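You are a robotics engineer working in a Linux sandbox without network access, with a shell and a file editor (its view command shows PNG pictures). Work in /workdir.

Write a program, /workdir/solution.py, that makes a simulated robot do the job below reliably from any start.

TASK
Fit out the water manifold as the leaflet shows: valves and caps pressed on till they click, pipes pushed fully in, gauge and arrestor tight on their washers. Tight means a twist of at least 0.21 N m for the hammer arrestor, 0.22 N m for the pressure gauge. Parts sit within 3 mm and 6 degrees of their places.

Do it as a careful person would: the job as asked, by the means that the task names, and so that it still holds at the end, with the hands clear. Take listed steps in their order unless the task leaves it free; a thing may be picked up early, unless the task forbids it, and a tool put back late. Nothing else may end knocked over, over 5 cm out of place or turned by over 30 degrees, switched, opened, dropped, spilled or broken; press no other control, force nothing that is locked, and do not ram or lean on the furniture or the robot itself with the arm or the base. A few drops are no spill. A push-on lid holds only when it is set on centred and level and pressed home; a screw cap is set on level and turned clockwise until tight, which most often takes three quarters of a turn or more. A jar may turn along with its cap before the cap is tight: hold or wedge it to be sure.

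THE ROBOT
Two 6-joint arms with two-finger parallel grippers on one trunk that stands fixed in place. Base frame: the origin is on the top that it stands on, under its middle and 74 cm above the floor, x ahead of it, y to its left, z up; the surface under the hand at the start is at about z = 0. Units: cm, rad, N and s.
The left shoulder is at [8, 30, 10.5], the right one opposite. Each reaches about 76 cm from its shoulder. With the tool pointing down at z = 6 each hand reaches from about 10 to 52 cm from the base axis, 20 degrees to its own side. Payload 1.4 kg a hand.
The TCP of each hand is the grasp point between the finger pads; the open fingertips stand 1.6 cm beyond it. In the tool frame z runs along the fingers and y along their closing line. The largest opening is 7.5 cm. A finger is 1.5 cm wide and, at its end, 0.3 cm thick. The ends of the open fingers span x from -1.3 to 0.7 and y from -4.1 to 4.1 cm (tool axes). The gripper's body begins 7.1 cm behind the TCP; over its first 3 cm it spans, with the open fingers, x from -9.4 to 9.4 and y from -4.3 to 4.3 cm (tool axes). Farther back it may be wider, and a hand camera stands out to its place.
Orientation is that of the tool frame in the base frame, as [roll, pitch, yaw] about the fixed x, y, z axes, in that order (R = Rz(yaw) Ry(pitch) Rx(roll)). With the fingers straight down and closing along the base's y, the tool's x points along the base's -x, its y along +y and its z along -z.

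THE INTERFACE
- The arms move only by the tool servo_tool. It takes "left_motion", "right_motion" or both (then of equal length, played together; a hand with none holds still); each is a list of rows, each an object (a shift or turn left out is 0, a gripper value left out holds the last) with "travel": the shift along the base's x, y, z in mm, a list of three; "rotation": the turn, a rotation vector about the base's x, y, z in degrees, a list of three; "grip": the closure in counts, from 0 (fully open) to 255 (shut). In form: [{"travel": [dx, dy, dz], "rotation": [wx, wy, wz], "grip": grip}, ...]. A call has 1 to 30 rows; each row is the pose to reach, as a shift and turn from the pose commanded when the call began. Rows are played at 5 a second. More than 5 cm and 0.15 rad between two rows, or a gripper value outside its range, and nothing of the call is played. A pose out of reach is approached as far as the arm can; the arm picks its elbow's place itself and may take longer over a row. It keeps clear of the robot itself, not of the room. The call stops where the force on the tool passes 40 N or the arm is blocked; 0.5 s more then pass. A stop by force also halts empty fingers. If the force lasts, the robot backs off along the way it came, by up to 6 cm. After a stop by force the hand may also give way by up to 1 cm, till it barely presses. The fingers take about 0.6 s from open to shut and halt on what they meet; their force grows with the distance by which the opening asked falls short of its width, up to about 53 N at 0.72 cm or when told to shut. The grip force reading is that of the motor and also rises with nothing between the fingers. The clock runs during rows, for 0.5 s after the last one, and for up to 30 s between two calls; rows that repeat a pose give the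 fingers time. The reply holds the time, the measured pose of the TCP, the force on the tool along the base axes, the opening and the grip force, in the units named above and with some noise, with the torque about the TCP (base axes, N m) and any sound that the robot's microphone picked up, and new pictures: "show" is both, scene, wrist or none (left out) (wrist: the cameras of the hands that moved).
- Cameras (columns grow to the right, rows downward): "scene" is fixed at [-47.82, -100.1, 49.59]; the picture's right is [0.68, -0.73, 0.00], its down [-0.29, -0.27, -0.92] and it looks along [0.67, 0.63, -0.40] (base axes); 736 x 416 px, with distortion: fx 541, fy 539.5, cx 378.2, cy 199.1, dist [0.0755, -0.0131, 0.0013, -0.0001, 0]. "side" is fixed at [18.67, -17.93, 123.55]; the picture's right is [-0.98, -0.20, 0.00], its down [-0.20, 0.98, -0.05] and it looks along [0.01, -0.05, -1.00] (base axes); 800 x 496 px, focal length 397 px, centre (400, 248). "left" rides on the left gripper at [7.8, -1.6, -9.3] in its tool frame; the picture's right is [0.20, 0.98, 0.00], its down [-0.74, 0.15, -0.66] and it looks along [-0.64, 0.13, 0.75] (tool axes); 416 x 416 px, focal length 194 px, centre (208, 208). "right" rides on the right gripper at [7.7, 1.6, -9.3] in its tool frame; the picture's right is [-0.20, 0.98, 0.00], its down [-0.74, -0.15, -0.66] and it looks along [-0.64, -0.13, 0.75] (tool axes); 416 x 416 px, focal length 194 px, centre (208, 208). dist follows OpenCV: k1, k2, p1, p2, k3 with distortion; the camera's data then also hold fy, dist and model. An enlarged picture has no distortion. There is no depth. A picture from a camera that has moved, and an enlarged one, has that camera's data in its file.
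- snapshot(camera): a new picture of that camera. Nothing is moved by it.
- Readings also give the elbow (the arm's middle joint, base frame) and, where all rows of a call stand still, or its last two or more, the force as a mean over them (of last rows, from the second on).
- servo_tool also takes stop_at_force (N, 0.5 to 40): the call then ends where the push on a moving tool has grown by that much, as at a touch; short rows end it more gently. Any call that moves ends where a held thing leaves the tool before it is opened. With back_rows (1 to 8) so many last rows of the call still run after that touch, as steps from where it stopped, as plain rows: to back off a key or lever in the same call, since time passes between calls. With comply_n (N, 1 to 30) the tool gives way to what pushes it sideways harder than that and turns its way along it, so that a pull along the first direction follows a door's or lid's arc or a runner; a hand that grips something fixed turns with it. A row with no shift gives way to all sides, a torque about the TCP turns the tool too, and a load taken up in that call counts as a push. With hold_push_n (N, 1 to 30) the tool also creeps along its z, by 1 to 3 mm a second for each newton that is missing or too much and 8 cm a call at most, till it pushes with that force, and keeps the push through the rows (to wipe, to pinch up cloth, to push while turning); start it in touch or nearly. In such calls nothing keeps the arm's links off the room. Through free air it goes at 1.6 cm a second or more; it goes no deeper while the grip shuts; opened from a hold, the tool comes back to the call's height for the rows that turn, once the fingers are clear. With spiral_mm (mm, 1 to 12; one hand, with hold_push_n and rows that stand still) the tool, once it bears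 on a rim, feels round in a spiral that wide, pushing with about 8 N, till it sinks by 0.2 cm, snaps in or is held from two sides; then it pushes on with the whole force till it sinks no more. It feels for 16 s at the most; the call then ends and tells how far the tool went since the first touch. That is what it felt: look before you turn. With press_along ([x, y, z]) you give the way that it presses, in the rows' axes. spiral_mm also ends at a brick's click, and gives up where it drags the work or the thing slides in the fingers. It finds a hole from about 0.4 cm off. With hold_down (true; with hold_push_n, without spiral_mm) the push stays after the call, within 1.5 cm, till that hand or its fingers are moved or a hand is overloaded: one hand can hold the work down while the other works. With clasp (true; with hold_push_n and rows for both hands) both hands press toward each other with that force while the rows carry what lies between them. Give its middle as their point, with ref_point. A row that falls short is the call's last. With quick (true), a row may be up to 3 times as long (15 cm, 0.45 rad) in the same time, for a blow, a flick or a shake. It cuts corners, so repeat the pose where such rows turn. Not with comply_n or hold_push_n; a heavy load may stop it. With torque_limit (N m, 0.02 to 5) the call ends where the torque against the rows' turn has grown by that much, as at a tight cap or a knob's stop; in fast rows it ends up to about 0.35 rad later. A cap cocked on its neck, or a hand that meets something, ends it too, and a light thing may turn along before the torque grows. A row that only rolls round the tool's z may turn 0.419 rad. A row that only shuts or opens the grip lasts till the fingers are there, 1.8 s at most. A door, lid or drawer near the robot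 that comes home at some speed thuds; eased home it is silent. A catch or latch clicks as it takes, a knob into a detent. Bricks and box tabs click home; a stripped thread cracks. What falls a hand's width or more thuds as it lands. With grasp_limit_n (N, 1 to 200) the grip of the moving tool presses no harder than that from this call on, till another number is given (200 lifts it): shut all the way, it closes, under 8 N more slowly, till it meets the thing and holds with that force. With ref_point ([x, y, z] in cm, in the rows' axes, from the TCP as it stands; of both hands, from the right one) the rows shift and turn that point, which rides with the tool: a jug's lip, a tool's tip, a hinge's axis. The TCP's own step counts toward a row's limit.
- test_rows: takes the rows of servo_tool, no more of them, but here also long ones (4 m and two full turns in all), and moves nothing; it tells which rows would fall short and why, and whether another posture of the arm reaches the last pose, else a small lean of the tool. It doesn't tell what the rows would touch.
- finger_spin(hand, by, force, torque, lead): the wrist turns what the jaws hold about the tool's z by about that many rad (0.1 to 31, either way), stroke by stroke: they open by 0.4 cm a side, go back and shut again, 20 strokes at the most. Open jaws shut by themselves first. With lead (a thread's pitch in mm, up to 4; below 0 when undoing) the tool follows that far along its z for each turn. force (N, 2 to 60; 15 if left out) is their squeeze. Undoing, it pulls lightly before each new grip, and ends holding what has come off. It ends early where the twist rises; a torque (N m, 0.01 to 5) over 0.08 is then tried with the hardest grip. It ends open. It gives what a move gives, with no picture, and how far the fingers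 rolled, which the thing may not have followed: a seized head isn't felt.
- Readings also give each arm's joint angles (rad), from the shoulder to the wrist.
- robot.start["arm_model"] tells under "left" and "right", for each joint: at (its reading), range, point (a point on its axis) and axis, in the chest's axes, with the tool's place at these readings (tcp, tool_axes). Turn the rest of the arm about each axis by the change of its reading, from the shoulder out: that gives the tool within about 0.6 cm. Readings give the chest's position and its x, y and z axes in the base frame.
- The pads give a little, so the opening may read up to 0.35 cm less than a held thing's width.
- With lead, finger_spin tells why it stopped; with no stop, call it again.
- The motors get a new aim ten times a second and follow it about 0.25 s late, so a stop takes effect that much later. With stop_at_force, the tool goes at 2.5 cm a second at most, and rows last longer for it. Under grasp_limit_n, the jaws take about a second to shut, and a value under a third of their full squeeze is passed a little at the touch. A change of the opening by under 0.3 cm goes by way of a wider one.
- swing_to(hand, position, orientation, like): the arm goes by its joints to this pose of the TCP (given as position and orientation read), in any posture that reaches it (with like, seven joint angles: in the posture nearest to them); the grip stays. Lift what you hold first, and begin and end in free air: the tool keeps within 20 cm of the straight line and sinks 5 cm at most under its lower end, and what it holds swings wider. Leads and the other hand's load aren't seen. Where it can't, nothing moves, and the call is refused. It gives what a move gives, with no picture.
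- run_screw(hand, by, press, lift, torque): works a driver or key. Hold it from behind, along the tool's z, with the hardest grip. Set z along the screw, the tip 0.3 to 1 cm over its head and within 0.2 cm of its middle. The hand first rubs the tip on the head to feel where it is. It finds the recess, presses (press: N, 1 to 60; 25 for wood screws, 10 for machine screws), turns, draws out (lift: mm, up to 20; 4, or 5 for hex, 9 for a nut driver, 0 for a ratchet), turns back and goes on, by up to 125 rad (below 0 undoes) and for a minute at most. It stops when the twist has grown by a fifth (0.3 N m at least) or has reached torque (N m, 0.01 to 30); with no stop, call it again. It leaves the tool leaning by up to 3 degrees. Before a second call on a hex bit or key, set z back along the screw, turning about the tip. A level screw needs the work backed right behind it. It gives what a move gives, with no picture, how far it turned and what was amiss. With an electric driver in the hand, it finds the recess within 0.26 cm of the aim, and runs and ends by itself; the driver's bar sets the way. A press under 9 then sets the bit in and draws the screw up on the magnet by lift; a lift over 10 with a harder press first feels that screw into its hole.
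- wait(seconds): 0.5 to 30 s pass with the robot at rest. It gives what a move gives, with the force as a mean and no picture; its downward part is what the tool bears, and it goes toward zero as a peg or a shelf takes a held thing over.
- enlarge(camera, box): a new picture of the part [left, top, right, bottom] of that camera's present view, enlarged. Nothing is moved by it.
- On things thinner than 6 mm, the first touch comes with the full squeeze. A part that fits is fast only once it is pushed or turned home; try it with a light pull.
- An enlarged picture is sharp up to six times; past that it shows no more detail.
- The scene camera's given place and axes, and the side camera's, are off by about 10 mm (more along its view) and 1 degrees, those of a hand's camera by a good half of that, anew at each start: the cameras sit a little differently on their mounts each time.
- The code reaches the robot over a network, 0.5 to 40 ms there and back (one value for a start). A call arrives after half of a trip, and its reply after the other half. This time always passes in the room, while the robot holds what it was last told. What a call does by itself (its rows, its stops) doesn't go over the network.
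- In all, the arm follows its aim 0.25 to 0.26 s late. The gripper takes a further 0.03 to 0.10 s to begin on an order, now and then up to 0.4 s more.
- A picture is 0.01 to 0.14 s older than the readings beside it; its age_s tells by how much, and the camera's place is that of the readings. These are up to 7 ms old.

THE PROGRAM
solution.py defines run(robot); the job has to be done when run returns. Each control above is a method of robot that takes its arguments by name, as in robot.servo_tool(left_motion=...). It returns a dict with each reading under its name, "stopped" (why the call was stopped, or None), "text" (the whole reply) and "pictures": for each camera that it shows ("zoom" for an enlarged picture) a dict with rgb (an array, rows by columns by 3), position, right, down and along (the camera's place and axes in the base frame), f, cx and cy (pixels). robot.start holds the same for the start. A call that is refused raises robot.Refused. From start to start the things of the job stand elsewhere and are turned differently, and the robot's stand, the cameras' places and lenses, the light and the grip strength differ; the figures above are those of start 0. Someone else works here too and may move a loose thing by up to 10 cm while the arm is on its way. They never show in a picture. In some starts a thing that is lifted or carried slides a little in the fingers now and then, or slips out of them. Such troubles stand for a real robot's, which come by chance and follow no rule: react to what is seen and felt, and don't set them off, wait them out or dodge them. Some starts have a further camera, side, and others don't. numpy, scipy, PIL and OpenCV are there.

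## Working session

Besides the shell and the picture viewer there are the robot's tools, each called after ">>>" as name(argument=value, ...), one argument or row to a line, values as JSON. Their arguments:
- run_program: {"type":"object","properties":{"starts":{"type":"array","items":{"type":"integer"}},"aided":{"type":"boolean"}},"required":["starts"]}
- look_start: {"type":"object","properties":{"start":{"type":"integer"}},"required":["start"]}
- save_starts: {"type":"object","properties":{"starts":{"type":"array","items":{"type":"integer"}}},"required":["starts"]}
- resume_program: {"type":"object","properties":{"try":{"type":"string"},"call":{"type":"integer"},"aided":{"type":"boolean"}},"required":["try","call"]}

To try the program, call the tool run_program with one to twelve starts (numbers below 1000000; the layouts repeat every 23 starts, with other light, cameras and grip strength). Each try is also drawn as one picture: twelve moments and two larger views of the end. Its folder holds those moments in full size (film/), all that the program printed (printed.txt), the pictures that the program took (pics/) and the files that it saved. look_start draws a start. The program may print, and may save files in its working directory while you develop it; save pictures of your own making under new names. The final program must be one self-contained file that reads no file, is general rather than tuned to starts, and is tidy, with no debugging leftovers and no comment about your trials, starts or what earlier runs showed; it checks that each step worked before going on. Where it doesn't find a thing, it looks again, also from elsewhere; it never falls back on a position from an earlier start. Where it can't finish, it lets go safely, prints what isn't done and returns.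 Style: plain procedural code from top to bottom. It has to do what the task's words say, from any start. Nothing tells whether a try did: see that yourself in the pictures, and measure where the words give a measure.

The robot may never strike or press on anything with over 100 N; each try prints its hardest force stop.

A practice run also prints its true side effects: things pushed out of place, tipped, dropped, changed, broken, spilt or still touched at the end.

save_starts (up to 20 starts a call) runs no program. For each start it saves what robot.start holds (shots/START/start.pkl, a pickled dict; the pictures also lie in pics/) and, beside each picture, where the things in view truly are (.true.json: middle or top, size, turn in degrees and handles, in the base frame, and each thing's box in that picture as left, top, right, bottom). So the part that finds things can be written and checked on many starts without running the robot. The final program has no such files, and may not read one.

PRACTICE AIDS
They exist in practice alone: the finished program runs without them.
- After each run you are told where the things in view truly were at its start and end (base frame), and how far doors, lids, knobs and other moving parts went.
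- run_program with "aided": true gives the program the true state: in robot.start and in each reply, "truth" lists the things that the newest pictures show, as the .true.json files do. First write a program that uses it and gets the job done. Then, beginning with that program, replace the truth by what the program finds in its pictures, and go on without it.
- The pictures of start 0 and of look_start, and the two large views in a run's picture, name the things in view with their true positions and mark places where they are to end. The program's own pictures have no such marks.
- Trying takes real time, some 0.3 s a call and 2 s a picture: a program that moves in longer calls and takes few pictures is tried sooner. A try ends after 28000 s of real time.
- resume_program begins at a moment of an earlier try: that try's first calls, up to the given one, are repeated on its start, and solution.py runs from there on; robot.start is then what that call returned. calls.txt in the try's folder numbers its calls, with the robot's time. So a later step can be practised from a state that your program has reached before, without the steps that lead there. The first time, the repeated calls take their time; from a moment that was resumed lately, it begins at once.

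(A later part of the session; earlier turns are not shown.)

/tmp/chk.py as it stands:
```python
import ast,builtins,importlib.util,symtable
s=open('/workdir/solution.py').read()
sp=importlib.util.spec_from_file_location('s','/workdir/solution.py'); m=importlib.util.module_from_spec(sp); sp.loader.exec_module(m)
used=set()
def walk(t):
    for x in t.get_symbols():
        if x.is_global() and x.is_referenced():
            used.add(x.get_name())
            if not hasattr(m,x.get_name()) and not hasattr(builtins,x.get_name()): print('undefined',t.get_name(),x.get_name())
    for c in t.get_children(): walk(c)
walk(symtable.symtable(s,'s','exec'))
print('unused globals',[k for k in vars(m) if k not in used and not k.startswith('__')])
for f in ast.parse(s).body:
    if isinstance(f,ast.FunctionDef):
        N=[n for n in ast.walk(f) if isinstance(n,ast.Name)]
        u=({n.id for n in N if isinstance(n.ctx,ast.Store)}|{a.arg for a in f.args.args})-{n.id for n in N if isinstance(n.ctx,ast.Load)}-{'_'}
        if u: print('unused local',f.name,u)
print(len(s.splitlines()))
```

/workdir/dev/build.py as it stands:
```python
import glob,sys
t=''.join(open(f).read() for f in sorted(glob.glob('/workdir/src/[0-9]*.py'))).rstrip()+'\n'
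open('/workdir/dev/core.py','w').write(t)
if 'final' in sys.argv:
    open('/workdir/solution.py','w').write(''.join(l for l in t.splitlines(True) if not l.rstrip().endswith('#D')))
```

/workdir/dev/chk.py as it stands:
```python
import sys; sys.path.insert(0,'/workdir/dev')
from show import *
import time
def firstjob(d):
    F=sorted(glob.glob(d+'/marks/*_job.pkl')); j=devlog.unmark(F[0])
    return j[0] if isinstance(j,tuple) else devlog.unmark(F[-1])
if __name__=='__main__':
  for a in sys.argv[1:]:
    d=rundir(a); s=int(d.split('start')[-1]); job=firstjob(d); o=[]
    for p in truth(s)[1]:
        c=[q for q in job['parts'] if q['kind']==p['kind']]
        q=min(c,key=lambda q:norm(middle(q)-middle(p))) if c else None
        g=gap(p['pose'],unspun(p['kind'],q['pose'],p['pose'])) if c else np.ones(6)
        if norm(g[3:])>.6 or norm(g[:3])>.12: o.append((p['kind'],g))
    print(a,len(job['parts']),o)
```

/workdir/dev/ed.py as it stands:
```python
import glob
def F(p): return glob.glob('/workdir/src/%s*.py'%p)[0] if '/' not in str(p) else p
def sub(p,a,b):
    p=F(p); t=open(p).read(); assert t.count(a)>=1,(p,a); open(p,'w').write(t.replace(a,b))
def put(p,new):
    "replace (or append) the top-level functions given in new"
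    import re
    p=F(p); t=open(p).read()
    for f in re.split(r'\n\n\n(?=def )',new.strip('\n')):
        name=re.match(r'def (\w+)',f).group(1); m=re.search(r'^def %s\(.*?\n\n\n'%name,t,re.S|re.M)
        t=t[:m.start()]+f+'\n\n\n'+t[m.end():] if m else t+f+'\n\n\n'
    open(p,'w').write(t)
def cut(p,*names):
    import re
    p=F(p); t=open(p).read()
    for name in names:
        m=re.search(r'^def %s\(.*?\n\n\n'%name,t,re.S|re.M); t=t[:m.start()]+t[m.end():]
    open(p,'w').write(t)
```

>>> run_program(
  starts=[483,486,488,489,496,498,499,500,501,503],
)

```text
start 483: the program ran to its end; ended at 1466 s after 1810 calls; force stops 0; side effects: none; picture: runs/038_start483/film.png
truly, at the start (base frame, cm): red tee handle middle [29.2, 21.0, 0.9], turned -97.0 degrees; red pipe middle [19.7, 12.0, 0.8], turned -87.0 degrees; red tee handle middle [28.5, 11.2, 0.9], turned -37.0 degrees; red pipe middle [8.3, -10.9, 0.8], turned -60.0 degrees; blue tee handle middle [41.9, -16.8, 0.9], turned -123.0 degrees; blue pipe middle [19.5, 4.5, 1.8], turned -90.0 degrees; blue tee handle middle [41.4, -30.0, 0.9], turned -10.0 degrees; blue pipe middle [19.1, -7.0, 0.8], turned -87.0 degrees; fiber washer middle [16.0, -68.4, 1.8], turned -90.0 degrees; fiber washer middle [16.0, -74.6, 1.8], turned -90.0 degrees; stop valve middle [35.2, -43.5, 3.4], turned -163.0 degrees; stop valve middle [-4.3, -66.5, 3.4], turned 164.0 degrees; stop valve middle [38.5, -51.7, 3.4], turned 56.0 degrees; stop valve middle [15.2, -83.2, 3.4], turned -80.0 degrees; blanking cap middle [27.7, -62.8, 1.4], turned -153.0 degrees; blanking cap middle [23.7, -68.7, 1.4], turned -177.0 degrees
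truly, at the end (base frame, cm): red tee handle middle [25.0, -31.1, 11.9], turned -91.0 degrees; red pipe middle [19.0, -31.0, 9.0], turned 89.0 degrees; red tee handle middle [25.0, -20.3, 11.9], turned -91.0 degrees; red pipe middle [19.1, -20.2, 9.0], turned -91.0 degrees; blue tee handle middle [25.0, -38.9, 11.9], turned -90.0 degrees; blue pipe middle [19.1, -38.8, 9.0], turned -91.0 degrees; blue tee handle middle [25.0, -44.3, 11.9], turned -90.0 degrees; blue pipe middle [19.1, -44.3, 9.0], turned -90.0 degrees; fiber washer middle [25.0, -13.5, 5.6], turned 60.0 degrees; fiber washer middle [25.0, -56.4, 5.6], turned 45.0 degrees; stop valve middle [23.8, -20.3, 8.8], turned -91.0 degrees; stop valve middle [23.8, -31.1, 8.8], turned -91.0 degrees; stop valve middle [23.8, -38.9, 8.8], turned -91.0 degrees; stop valve middle [23.8, -44.3, 8.8], turned -90.0 degrees; blanking cap middle [25.0, -49.7, 6.8], turned -17.0 degrees; blanking cap middle [25.0, -25.7, 6.8], turned -57.0 degrees

start 486: the program ran to its end; ended at 1508 s after 1721 calls; force stops 0; side effects: none; picture: runs/038_start486/film.png
truly, at the start (base frame, cm): red tee handle middle [37.7, -14.8, 0.9], turned 174.0 degrees; red pipe middle [32.5, 18.3, 0.8], turned -92.0 degrees; red tee handle middle [50.1, -30.1, 0.9], turned 39.0 degrees; red pipe middle [24.5, 5.5, 1.8], turned -90.0 degrees; blue tee handle middle [16.2, -20.1, 0.9], turned -95.0 degrees; blue pipe middle [35.1, 4.1, 0.8], turned -91.0 degrees; blue tee handle middle [22.9, -23.3, 0.9], turned -157.0 degrees; blue pipe middle [25.7, -3.0, 0.8], turned 102.0 degrees; fiber washer middle [21.0, -63.6, 1.8], turned -93.0 degrees; fiber washer middle [20.7, -69.5, 1.8], turned -93.0 degrees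; stop valve middle [31.5, -60.8, 3.4], turned 168.0 degrees; stop valve middle [22.0, -46.2, 3.4], turned 122.0 degrees; stop valve middle [14.8, -64.4, 3.4], turned 30.0 degrees; stop valve middle [37.9, -71.5, 3.4], turned -138.0 degrees; blanking cap middle [37.4, -36.1, 1.4], turned -149.0 degrees; blanking cap middle [49.6, -59.6, 1.4], turned -123.0 degrees
truly, at the end (base frame, cm): red tee handle middle [30.0, -15.3, 11.9], turned 90.0 degrees; red pipe middle [24.1, -26.1, 9.0], turned -92.0 degrees; red tee handle middle [30.0, -26.1, 11.9], turned 90.0 degrees; red pipe middle [24.1, -15.3, 9.0], turned -91.0 degrees; blue tee handle middle [30.0, -39.3, 11.9], turned 90.0 degrees; blue pipe middle [24.0, -33.9, 9.0], turned -89.0 degrees; blue tee handle middle [30.0, -33.9, 11.9], turned -89.0 degrees; blue pipe middle [24.1, -39.3, 9.0], turned 87.0 degrees; fiber washer middle [30.0, -8.5, 5.6], turned 24.0 degrees; fiber washer middle [30.0, -51.5, 5.6], turned -62.0 degrees; stop valve middle [28.8, -15.3, 8.8], turned -90.0 degrees; stop valve middle [28.8, -26.1, 8.8], turned -90.0 degrees; stop valve middle [28.8, -39.3, 8.8], turned -90.0 degrees; stop valve middle [28.8, -33.9, 8.8], turned -90.0 degrees; blanking cap middle [30.0, -20.7, 6.8], turned -105.0 degrees; blanking cap middle [30.0, -44.7, 6.8], turned 44.0 degrees

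start 488: the program ran to its end; ended at 1590 s after 1887 calls; force stops 0; side effects: none; picture: runs/038_start488/film.png
truly, at the start (base frame, cm): red tee handle middle [40.4, -16.7, 0.9], turned -77.0 degrees; red pipe middle [30.5, 12.9, 0.8], turned -66.0 degrees; red tee handle middle [17.6, -12.5, 0.9], turned 78.0 degrees; red pipe middle [9.0, -9.7, 0.8], turned -87.0 degrees; blue tee handle middle [16.2, 19.1, 0.9], turned -32.0 degrees; blue pipe middle [9.1, 6.9, 0.8], turned -81.0 degrees; blue tee handle middle [40.5, 9.2, 0.9], turned 116.0 degrees; blue pipe middle [19.5, -3.5, 1.8], turned -90.0 degrees; fiber washer middle [16.0, -68.4, 1.8], turned -90.0 degrees; fiber washer middle [16.0, -74.6, 1.8], turned -90.0 degrees; stop valve middle [50.7, -69.0, 3.4], turned 45.0 degrees; stop valve middle [24.7, -74.2, 3.4], turned -104.0 degrees; stop valve middle [13.5, -56.4, 3.4], turned -56.0 degrees; stop valve middle [44.8, -55.9, 3.4], turned 87.0 degrees; blanking cap middle [18.0, -35.4, 1.4], turned -54.0 degrees; blanking cap middle [33.6, -27.6, 1.4], turned 0.0 degrees
truly, at the end (base frame, cm): red tee handle middle [25.0, -20.3, 11.9], turned -90.0 degrees; red pipe middle [19.0, -20.3, 9.0], turned -91.0 degrees; red tee handle middle [25.0, -31.1, 11.9], turned 90.0 degrees; red pipe middle [19.0, -31.1, 9.0], turned 91.0 degrees; blue tee handle middle [25.0, -38.9, 11.9], turned -90.0 degrees; blue pipe middle [19.0, -44.3, 9.0], turned 91.0 degrees; blue tee handle middle [25.0, -44.3, 11.9], turned 90.0 degrees; blue pipe middle [19.1, -38.9, 9.0], turned -90.0 degrees; fiber washer middle [24.9, -13.5, 5.6], turned 44.0 degrees; fiber washer middle [25.0, -56.5, 5.6], turned 30.0 degrees; stop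 valve middle [23.8, -44.3, 8.8], turned -90.0 degrees; stop valve middle [23.8, -31.1, 8.8], turned -90.0 degrees; stop valve middle [23.8, -20.3, 8.8], turned -90.0 degrees; stop valve middle [23.8, -38.9, 8.8], turned -90.0 degrees; blanking cap middle [25.0, -49.7, 6.8], turned -53.0 degrees; blanking cap middle [25.0, -25.7, 6.8], turned 15.0 degrees

start 489: the program ran to its end; ended at 1585 s after 2483 calls; force stops 0; side effects: none; picture: runs/038_start489/film.png
truly, at the start (base frame, cm): red tee handle middle [8.9, 13.3, 0.9], turned 171.0 degrees; red pipe middle [19.5, 8.5, 1.8], turned -90.0 degrees; red tee handle middle [32.7, 5.7, 0.9], turned -85.0 degrees; red pipe middle [19.5, 0.5, 1.8], turned -90.0 degrees; blue tee handle middle [29.0, -2.3, 0.9], turned 22.0 degrees; blue pipe middle [19.5, 4.5, 1.8], turned -90.0 degrees; blue tee handle middle [25.8, 16.3, 0.9], turned -70.0 degrees; blue pipe middle [19.8, -7.7, 0.8], turned 87.0 degrees; fiber washer middle [16.0, -68.4, 1.8], turned -90.0 degrees; fiber washer middle [16.0, -74.6, 1.8], turned -90.0 degrees; stop valve middle [42.1, -79.3, 3.4], turned 156.0 degrees; stop valve middle [42.3, -45.1, 3.4], turned -12.0 degrees; stop valve middle [41.7, -68.0, 3.4], turned 180.0 degrees; stop valve middle [22.3, -88.7, 3.4], turned -176.0 degrees; blanking cap middle [10.8, -61.6, 1.4], turned 51.0 degrees; blanking cap middle [33.3, -33.1, 1.4], turned -160.0 degrees
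truly, at the end (base frame, cm): red tee handle middle [25.0, -31.1, 11.9], turned 90.0 degrees; red pipe middle [19.1, -20.3, 9.0], turned -91.0 degrees; red tee handle middle [25.0, -20.3, 11.9], turned -91.0 degrees; red pipe middle [19.1, -30.9, 9.0], turned -93.0 degrees; blue tee handle middle [25.0, -38.9, 11.9], turned -89.0 degrees; blue pipe middle [19.1, -38.9, 9.0], turned -90.0 degrees; blue tee handle middle [25.0, -44.3, 11.9], turned 90.0 degrees; blue pipe middle [19.0, -44.3, 9.0], turned 87.0 degrees; fiber washer middle [25.0, -13.5, 5.6], turned 60.0 degrees; fiber washer middle [25.0, -56.5, 5.6], turned 30.0 degrees; stop valve middle [23.8, -44.3, 8.8], turned -90.0 degrees; stop valve middle [23.8, -20.3, 8.8], turned -90.0 degrees; stop valve middle [23.8, -31.1, 8.8], turned -92.0 degrees; stop valve middle [23.8, -38.9, 8.8], turned -90.0 degrees; blanking cap middle [25.0, -49.7, 6.8], turned 172.0 degrees; blanking cap middle [25.0, -25.7, 6.8], turned -130.0 degrees

start 496: the program ran to its end; ended at 1418 s after 1602 calls; force stops 0; side effects: none; picture: runs/038_start496/film.png
truly, at the start (base frame, cm): red tee handle middle [37.5, -16.0, 0.9], turned 114.0 degrees; red pipe middle [13.1, 2.5, 0.8], turned -123.0 degrees; red tee handle middle [45.4, 0.7, 0.9], turned -44.0 degrees; red pipe middle [24.5, 5.5, 1.8], turned -90.0 degrees; blue tee handle middle [43.4, -7.7, 0.9], turned -146.0 degrees; blue pipe middle [24.5, 9.5, 1.8], turned -90.0 degrees; blue tee handle middle [13.6, -10.1, 0.9], turned 147.0 degrees; blue pipe middle [27.9, -2.5, 0.8], turned 112.0 degrees; fiber washer middle [21.0, -63.4, 1.8], turned -90.0 degrees; fiber washer middle [20.9, -70.0, 1.7], turned -89.0 degrees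; stop valve middle [49.8, -72.1, 3.4], turned -33.0 degrees; stop valve middle [5.3, -52.7, 3.4], turned -43.0 degrees; stop valve middle [13.6, -71.7, 3.4], turned -92.0 degrees; stop valve middle [45.9, -57.5, 3.4], turned -83.0 degrees; blanking cap middle [37.7, -6.3, 1.4], turned 4.0 degrees; blanking cap middle [10.9, -40.3, 1.4], turned -43.0 degrees
truly, at the end (base frame, cm): red tee handle middle [30.0, -26.1, 11.9], turned -90.0 degrees; red pipe middle [24.1, -26.1, 9.0], turned 90.0 degrees; red tee handle middle [30.0, -15.3, 11.9], turned -91.0 degrees; red pipe middle [24.1, -15.2, 9.0], turned -91.0 degrees; blue tee handle middle [30.0, -39.3, 11.9], turned 90.0 degrees; blue pipe middle [24.1, -39.3, 9.0], turned -91.0 degrees; blue tee handle middle [30.0, -33.9, 11.9], turned 90.0 degrees; blue pipe middle [24.1, -33.9, 9.0], turned 88.0 degrees; fiber washer middle [29.9, -8.5, 5.6], turned -1.0 degrees; fiber washer middle [30.0, -51.5, 5.6], turned -164.0 degrees; stop valve middle [28.8, -39.3, 8.8], turned -91.0 degrees; stop valve middle [28.8, -33.9, 8.8], turned -90.0 degrees; stop valve middle [28.8, -15.3, 8.8], turned -91.0 degrees; stop valve middle [28.8, -26.1, 8.8], turned -90.0 degrees; blanking cap middle [30.0, -20.7, 6.8], turned 34.0 degrees; blanking cap middle [30.0, -44.7, 6.8], turned 47.0 degrees

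start 498: the program ran to its end; ended at 1504 s after 1735 calls; force stops 0; side effects: none; picture: runs/038_start498/film.png
truly, at the start (base frame, cm): red tee handle middle [51.0, -4.3, 0.9], turned -135.0 degrees; red pipe middle [11.3, 3.1, 0.8], turned -79.0 degrees; red tee handle middle [40.0, -1.2, 0.9], turned 45.0 degrees; red pipe middle [10.8, -2.7, 0.8], turned -83.0 degrees; blue tee handle middle [44.7, 19.9, 0.9], turned 140.0 degrees; blue pipe middle [24.5, 9.5, 1.8], turned -90.0 degrees; blue tee handle middle [34.8, 17.2, 0.9], turned -46.0 degrees; blue pipe middle [27.3, -2.7, 0.8], turned -72.0 degrees; fiber washer middle [21.0, -63.4, 1.8], turned -90.0 degrees; fiber washer middle [21.0, -69.6, 1.8], turned -90.0 degrees; stop valve middle [48.5, -74.4, 3.4], turned 43.0 degrees; stop valve middle [28.7, -56.8, 3.4], turned -94.0 degrees; stop valve middle [45.5, -65.4, 3.4], turned -111.0 degrees; stop valve middle [21.8, -48.4, 3.4], turned -113.0 degrees; blanking cap middle [45.4, -50.8, 1.4], turned -147.0 degrees; blanking cap middle [36.1, -25.2, 1.4], turned -160.0 degrees
truly, at the end (base frame, cm): red tee handle middle [30.0, -26.1, 11.9], turned -90.0 degrees; red pipe middle [24.0, -15.3, 9.0], turned -91.0 degrees; red tee handle middle [30.0, -15.3, 11.9], turned 90.0 degrees; red pipe middle [24.1, -26.1, 9.0], turned -91.0 degrees; blue tee handle middle [30.0, -39.3, 11.9], turned -90.0 degrees; blue pipe middle [24.0, -33.9, 9.0], turned -90.0 degrees; blue tee handle middle [30.0, -33.9, 11.9], turned -90.0 degrees; blue pipe middle [24.1, -39.3, 9.0], turned 91.0 degrees; fiber washer middle [30.0, -8.5, 5.6], turned -16.0 degrees; fiber washer middle [30.0, -51.5, 5.6], turned -135.0 degrees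; stop valve middle [28.8, -33.9, 8.8], turned -90.0 degrees; stop valve middle [28.8, -39.3, 8.8], turned -90.0 degrees; stop valve middle [28.8, -26.1, 8.8], turned -90.0 degrees; stop valve middle [28.8, -15.3, 8.8], turned -90.0 degrees; blanking cap middle [30.0, -20.7, 6.8], turned -27.0 degrees; blanking cap middle [30.0, -44.7, 6.8], turned -130.0 degrees

start 499: the program ran to its end; ended at 1539 s after 1207 calls; force stops 0; side effects: none; picture: runs/038_start499/film.png
truly, at the start (base frame, cm): red tee handle middle [38.7, 14.4, 0.9], turned -31.0 degrees; red pipe middle [24.0, 7.8, 0.8], turned -21.0 degrees; red tee handle middle [24.9, 23.2, 0.9], turned 113.0 degrees; red pipe middle [11.8, -13.0, 0.8], turned -51.0 degrees; blue tee handle middle [38.2, 5.6, 0.9], turned -138.0 degrees; blue pipe middle [10.6, 2.8, 1.8], turned -45.0 degrees; blue tee handle middle [46.0, 16.0, 0.9], turned 172.0 degrees; blue pipe middle [24.7, 0.0, 0.8], turned -39.0 degrees; fiber washer middle [59.7, -51.2, 1.8], turned -45.0 degrees; fiber washer middle [64.2, -55.3, 1.8], turned -43.0 degrees; stop valve middle [77.6, -55.1, 3.4], turned -137.0 degrees; stop valve middle [53.3, -47.9, 3.4], turned 42.0 degrees; stop valve middle [36.6, -45.5, 3.4], turned -119.0 degrees; stop valve middle [74.5, -40.6, 3.4], turned 2.0 degrees; blanking cap middle [58.5, -24.1, 1.4], turned -122.0 degrees; blanking cap middle [69.4, -27.4, 1.4], turned 137.0 degrees
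truly, at the end (base frame, cm): red tee handle middle [38.7, 14.4, 0.9], turned -31.0 degrees; red pipe middle [24.0, 7.8, 0.8], turned -21.0 degrees; red tee handle middle [24.9, 23.2, 0.9], turned 113.0 degrees; red pipe middle [11.8, -13.0, 0.8], turned -51.0 degrees; blue tee handle middle [38.2, 5.6, 0.9], turned -138.0 degrees; blue pipe middle [10.6, 2.8, 1.8], turned -45.0 degrees; blue tee handle middle [46.0, 16.0, 0.9], turned 172.0 degrees; blue pipe middle [24.7, 0.0, 0.8], turned -39.0 degrees; fiber washer middle [27.2, -6.0, 5.6], turned 0.0 degrees; fiber washer middle [57.6, -36.4, 5.6], turned -14.0 degrees; stop valve middle [77.6, -55.1, 3.4], turned -137.0 degrees; stop valve middle [38.8, -19.3, 8.8], turned -45.0 degrees; stop valve middle [31.2, -11.7, 8.8], turned -45.0 degrees; stop valve middle [44.3, -24.8, 8.8], turned -45.0 degrees; blanking cap middle [52.8, -31.6, 6.8], turned -137.0 degrees; blanking cap middle [35.9, -14.6, 6.8], turned 167.0 degrees
Not fitted: valve, red pipe, red pipe, blue pipe, blue pipe, red handle, red handle, blue handle, blue handle

start 500: the program ran to its end; ended at 1311 s after 1239 calls; force stops 0; side effects: none; picture: runs/038_start500/film.png
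truly, at the start (base frame, cm): red tee handle middle [40.8, -5.0, 0.9], turned 51.0 degrees; red pipe middle [10.8, 6.5, 0.8], turned -118.0 degrees; red tee handle middle [27.7, 19.0, 0.9], turned 10.0 degrees; red pipe middle [24.5, 5.5, 1.8], turned -90.0 degrees; blue tee handle middle [34.1, 9.6, 0.9], turned -26.0 degrees; blue pipe middle [25.4, 11.5, 1.8], turned -90.0 degrees; blue tee handle middle [47.9, -12.8, 0.9], turned -118.0 degrees; blue pipe middle [16.7, -4.7, 0.8], turned -83.0 degrees; fiber washer middle [21.0, -63.4, 1.8], turned -90.0 degrees; fiber washer middle [21.0, -69.6, 1.8], turned -90.0 degrees; stop valve middle [37.4, -35.9, 3.4], turned -118.0 degrees; stop valve middle [27.0, -61.3, 3.4], turned -26.0 degrees; stop valve middle [9.8, -50.7, 3.4], turned -166.0 degrees; stop valve middle [36.4, -57.7, 3.4], turned 124.0 degrees; blanking cap middle [16.4, -47.2, 1.4], turned -5.0 degrees; blanking cap middle [44.9, -57.2, 1.4], turned -128.0 degrees
truly, at the end (base frame, cm): red tee handle middle [30.0, -15.3, 11.9], turned 90.0 degrees; red pipe middle [24.1, -26.1, 9.0], turned 90.0 degrees; red tee handle middle [30.0, -26.1, 11.9], turned -90.0 degrees; red pipe middle [24.0, -15.3, 9.0], turned -91.0 degrees; blue tee handle middle [30.0, -39.3, 11.9], turned 90.0 degrees; blue pipe middle [24.0, -39.2, 9.0], turned -92.0 degrees; blue tee handle middle [30.0, -33.9, 11.9], turned -90.0 degrees; blue pipe middle [24.1, -33.9, 9.0], turned -90.0 degrees; fiber washer middle [30.0, -51.5, 5.6], turned 28.0 degrees; fiber washer middle [30.0, -8.5, 5.6], turned 89.0 degrees; stop valve middle [28.8, -26.1, 8.8], turned -90.0 degrees; stop valve middle [28.8, -39.3, 8.8], turned -90.0 degrees; stop valve middle [28.8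, -15.3, 8.8], turned -90.0 degrees; stop valve middle [28.8, -33.9, 8.8], turned -90.0 degrees; blanking cap middle [30.0, -20.7, 6.8], turned 70.0 degrees; blanking cap middle [30.0, -44.7, 6.8], turned -174.0 degrees

start 501: the program ran to its end; ended at 1558 s after 1736 calls; force stops 0; side effects: none; picture: runs/038_start501/film.png
truly, at the start (base frame, cm): red tee handle middle [12.5, 1.7, 0.9], turned 76.0 degrees; red pipe middle [12.8, 8.5, 0.8], turned -71.0 degrees; red tee handle middle [24.0, 25.0, 0.9], turned -61.0 degrees; red pipe middle [33.0, -3.6, 0.8], turned -90.0 degrees; blue tee handle middle [14.4, -19.4, 0.9], turned 37.0 degrees; blue pipe middle [24.5, 9.5, 1.8], turned -90.0 degrees; blue tee handle middle [45.4, 11.7, 0.9], turned -121.0 degrees; blue pipe middle [20.5, -7.1, 0.8], turned -60.0 degrees; fiber washer middle [21.0, -63.4, 1.8], turned -90.0 degrees; fiber washer middle [21.0, -69.6, 1.8], turned -90.0 degrees; stop valve middle [22.1, -47.6, 3.4], turned -138.0 degrees; stop valve middle [0.1, -51.0, 3.4], turned 53.0 degrees; stop valve middle [63.2, -50.4, 3.4], turned -106.0 degrees; stop valve middle [37.4, -38.1, 3.4], turned 157.0 degrees; blanking cap middle [53.1, -67.8, 1.4], turned 24.0 degrees; blanking cap middle [21.1, -31.2, 1.4], turned 175.0 degrees
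truly, at the end (base frame, cm): red tee handle middle [30.0, -15.3, 11.9], turned 90.0 degrees; red pipe middle [24.0, -15.3, 9.0], turned -91.0 degrees; red tee handle middle [30.0, -26.1, 11.9], turned 90.0 degrees; red pipe middle [24.1, -26.0, 9.0], turned -91.0 degrees; blue tee handle middle [30.0, -33.9, 11.9], turned -90.0 degrees; blue pipe middle [24.0, -33.9, 9.0], turned -90.0 degrees; blue tee handle middle [30.0, -39.3, 11.9], turned 90.0 degrees; blue pipe middle [24.1, -39.3, 9.0], turned -90.0 degrees; fiber washer middle [30.0, -8.6, 5.6], turned 30.0 degrees; fiber washer middle [30.0, -51.5, 5.6], turned -120.0 degrees; stop valve middle [28.8, -33.9, 8.8], turned -90.0 degrees; stop valve middle [28.8, -26.1, 8.8], turned -91.0 degrees; stop valve middle [28.8, -39.3, 8.8], turned -90.0 degrees; stop valve middle [28.8, -15.3, 8.8], turned -90.0 degrees; blanking cap middle [30.0, -44.7, 6.8], turned 24.0 degrees; blanking cap middle [30.0, -20.7, 6.8], turned -95.0 degrees

start 503: the program ran to its end; ended at 1526 s after 1382 calls; force stops 0; side effects: none; picture: runs/038_start503/film.png
truly, at the start (base frame, cm): red tee handle middle [35.6, 33.8, 0.9], turned -17.0 degrees; red pipe middle [24.9, 48.0, 0.8], turned -118.0 degrees; red tee handle middle [46.0, 32.4, 0.9], turned 53.0 degrees; red pipe middle [24.5, 35.5, 1.8], turned -90.0 degrees; blue tee handle middle [16.1, 24.3, 0.9], turned 32.0 degrees; blue pipe middle [24.5, 39.5, 1.8], turned -90.0 degrees; blue tee handle middle [41.4, 41.1, 0.9], turned -109.0 degrees; blue pipe middle [33.7, 27.1, 0.8], turned -103.0 degrees; fiber washer middle [21.0, -33.4, 1.8], turned -90.0 degrees; fiber washer middle [21.0, -39.6, 1.8], turned -90.0 degrees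; stop valve middle [38.7, -7.2, 3.4], turned -145.0 degrees; stop valve middle [34.7, -28.7, 3.4], turned 13.0 degrees; stop valve middle [31.5, -45.5, 3.4], turned 42.0 degrees; stop valve middle [40.8, -24.2, 3.4], turned 154.0 degrees; blanking cap middle [45.2, 8.6, 1.4], turned 63.0 degrees; blanking cap middle [39.6, -37.1, 1.4], turned 122.0 degrees
truly, at the end (base frame, cm): red tee handle middle [30.0, 3.9, 11.9], turned -90.0 degrees; red pipe middle [24.1, 14.7, 9.0], turned -90.0 degrees; red tee handle middle [30.0, 14.7, 11.9], turned 90.0 degrees; red pipe middle [24.1, 3.9, 9.0], turned 90.0 degrees; blue tee handle middle [30.0, -9.3, 11.9], turned -90.0 degrees; blue pipe middle [24.1, -3.9, 9.0], turned -90.0 degrees; blue tee handle middle [30.0, -3.9, 11.9], turned -90.0 degrees; blue pipe middle [24.1, -9.3, 9.0], turned 91.0 degrees; fiber washer middle [30.0, -21.6, 5.6], turned 0.0 degrees; fiber washer middle [30.0, 21.5, 5.6], turned -45.0 degrees; stop valve middle [28.8, 14.7, 8.8], turned -90.0 degrees; stop valve middle [28.8, 3.9, 8.8], turned -90.0 degrees; stop valve middle [28.8, -3.9, 8.8], turned -90.0 degrees; stop valve middle [28.8, -9.3, 8.8], turned -90.0 degrees; blanking cap middle [30.0, 9.3, 6.8], turned -11.0 degrees; blanking cap middle [30.0, -14.7, 6.8], turned 168.0 degrees
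```

```bash
cd /workdir; python - <<'E'
import sys; sys.path.insert(0,'dev')
from ed import sub
sub(68, '''                         and any(norm(point - each["stand"][:3, 3]) < REACH for each in job["arms"])
''', '')
sub(68, '''# How far across and along the manifold parts are sought, and how far from an arm's foot.
WORKPLACE, REACH = (46, 78), 73
''', '''# How far across and along the manifold parts are sought.
WORKPLACE = (46, 78)
''')
E
python dev/build.py final; diff solution.py old/solution_1930.py; grep -c REACH solution.py; python /tmp/chk.py | grep -v "undefined top"; awk 'length>120' solution.py
timeout 40 python - <<'E'
import sys,inspect,cv2,numpy as np; sys.path[:0]=['.','old']
import solution,solution_1810
print('look_round as before the limit:',inspect.getsource(solution.look_round)==inspect.getsource(solution_1810.look_round))
ims=[]
for s in (483,486,488,489,496,498,499,500,501,503):
    im=cv2.imread(f'runs/038_start{s}/film.png')[620:980,:640].copy(); cv2.putText(im,str(s),(5,25),0,.9,(0,0,255),2); ims.append(im)
ims+=[ims[0]*0]*2
cv2.imwrite('v/end038.png',np.vstack([np.hstack(ims[i:i+3]) for i in range(0,12,3)]))
E
cat runs/036_start246/printed.txt
```

```text
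1196,1197c1196,1197
< # How far across and along the manifold parts are sought.
< WORKPLACE = (46, 78)
---
> # How far across and along the manifold parts are sought, and how far from an arm's foot.
> WORKPLACE, REACH = (46, 78), 73
1308a1309
>                          and any(norm(point - each["stand"][:3, 3]) < REACH for each in job["arms"])
0
unused globals ['run']
2040
look_round as before the limit: True
Not fitted: red pipe, blue pipe, blue pipe, red handle, red handle, blue handle, blue handle
```

View /workdir/v/end038.png

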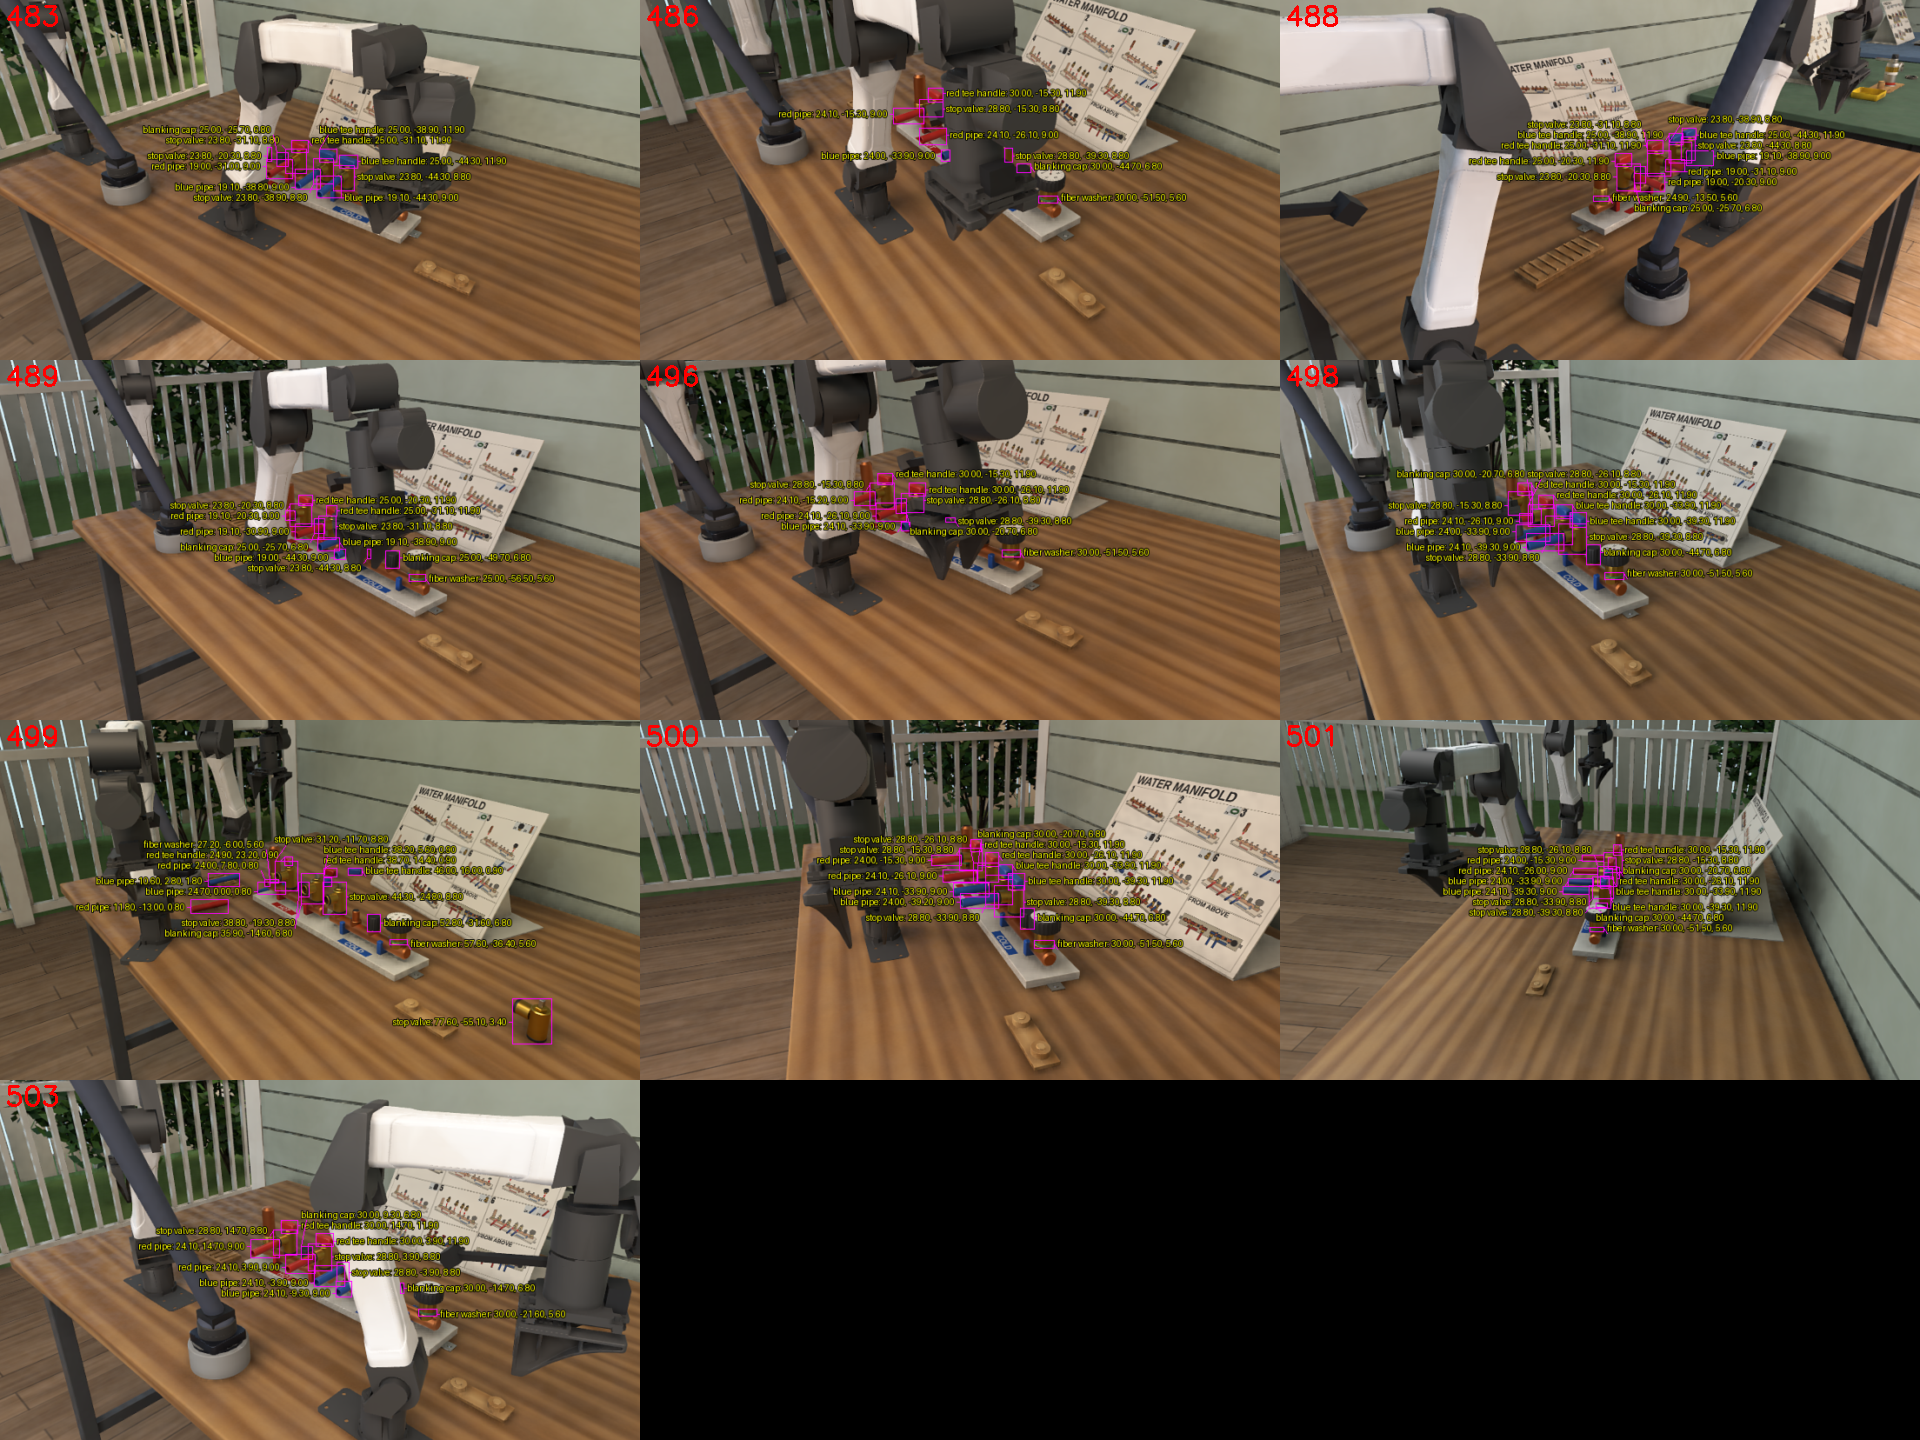

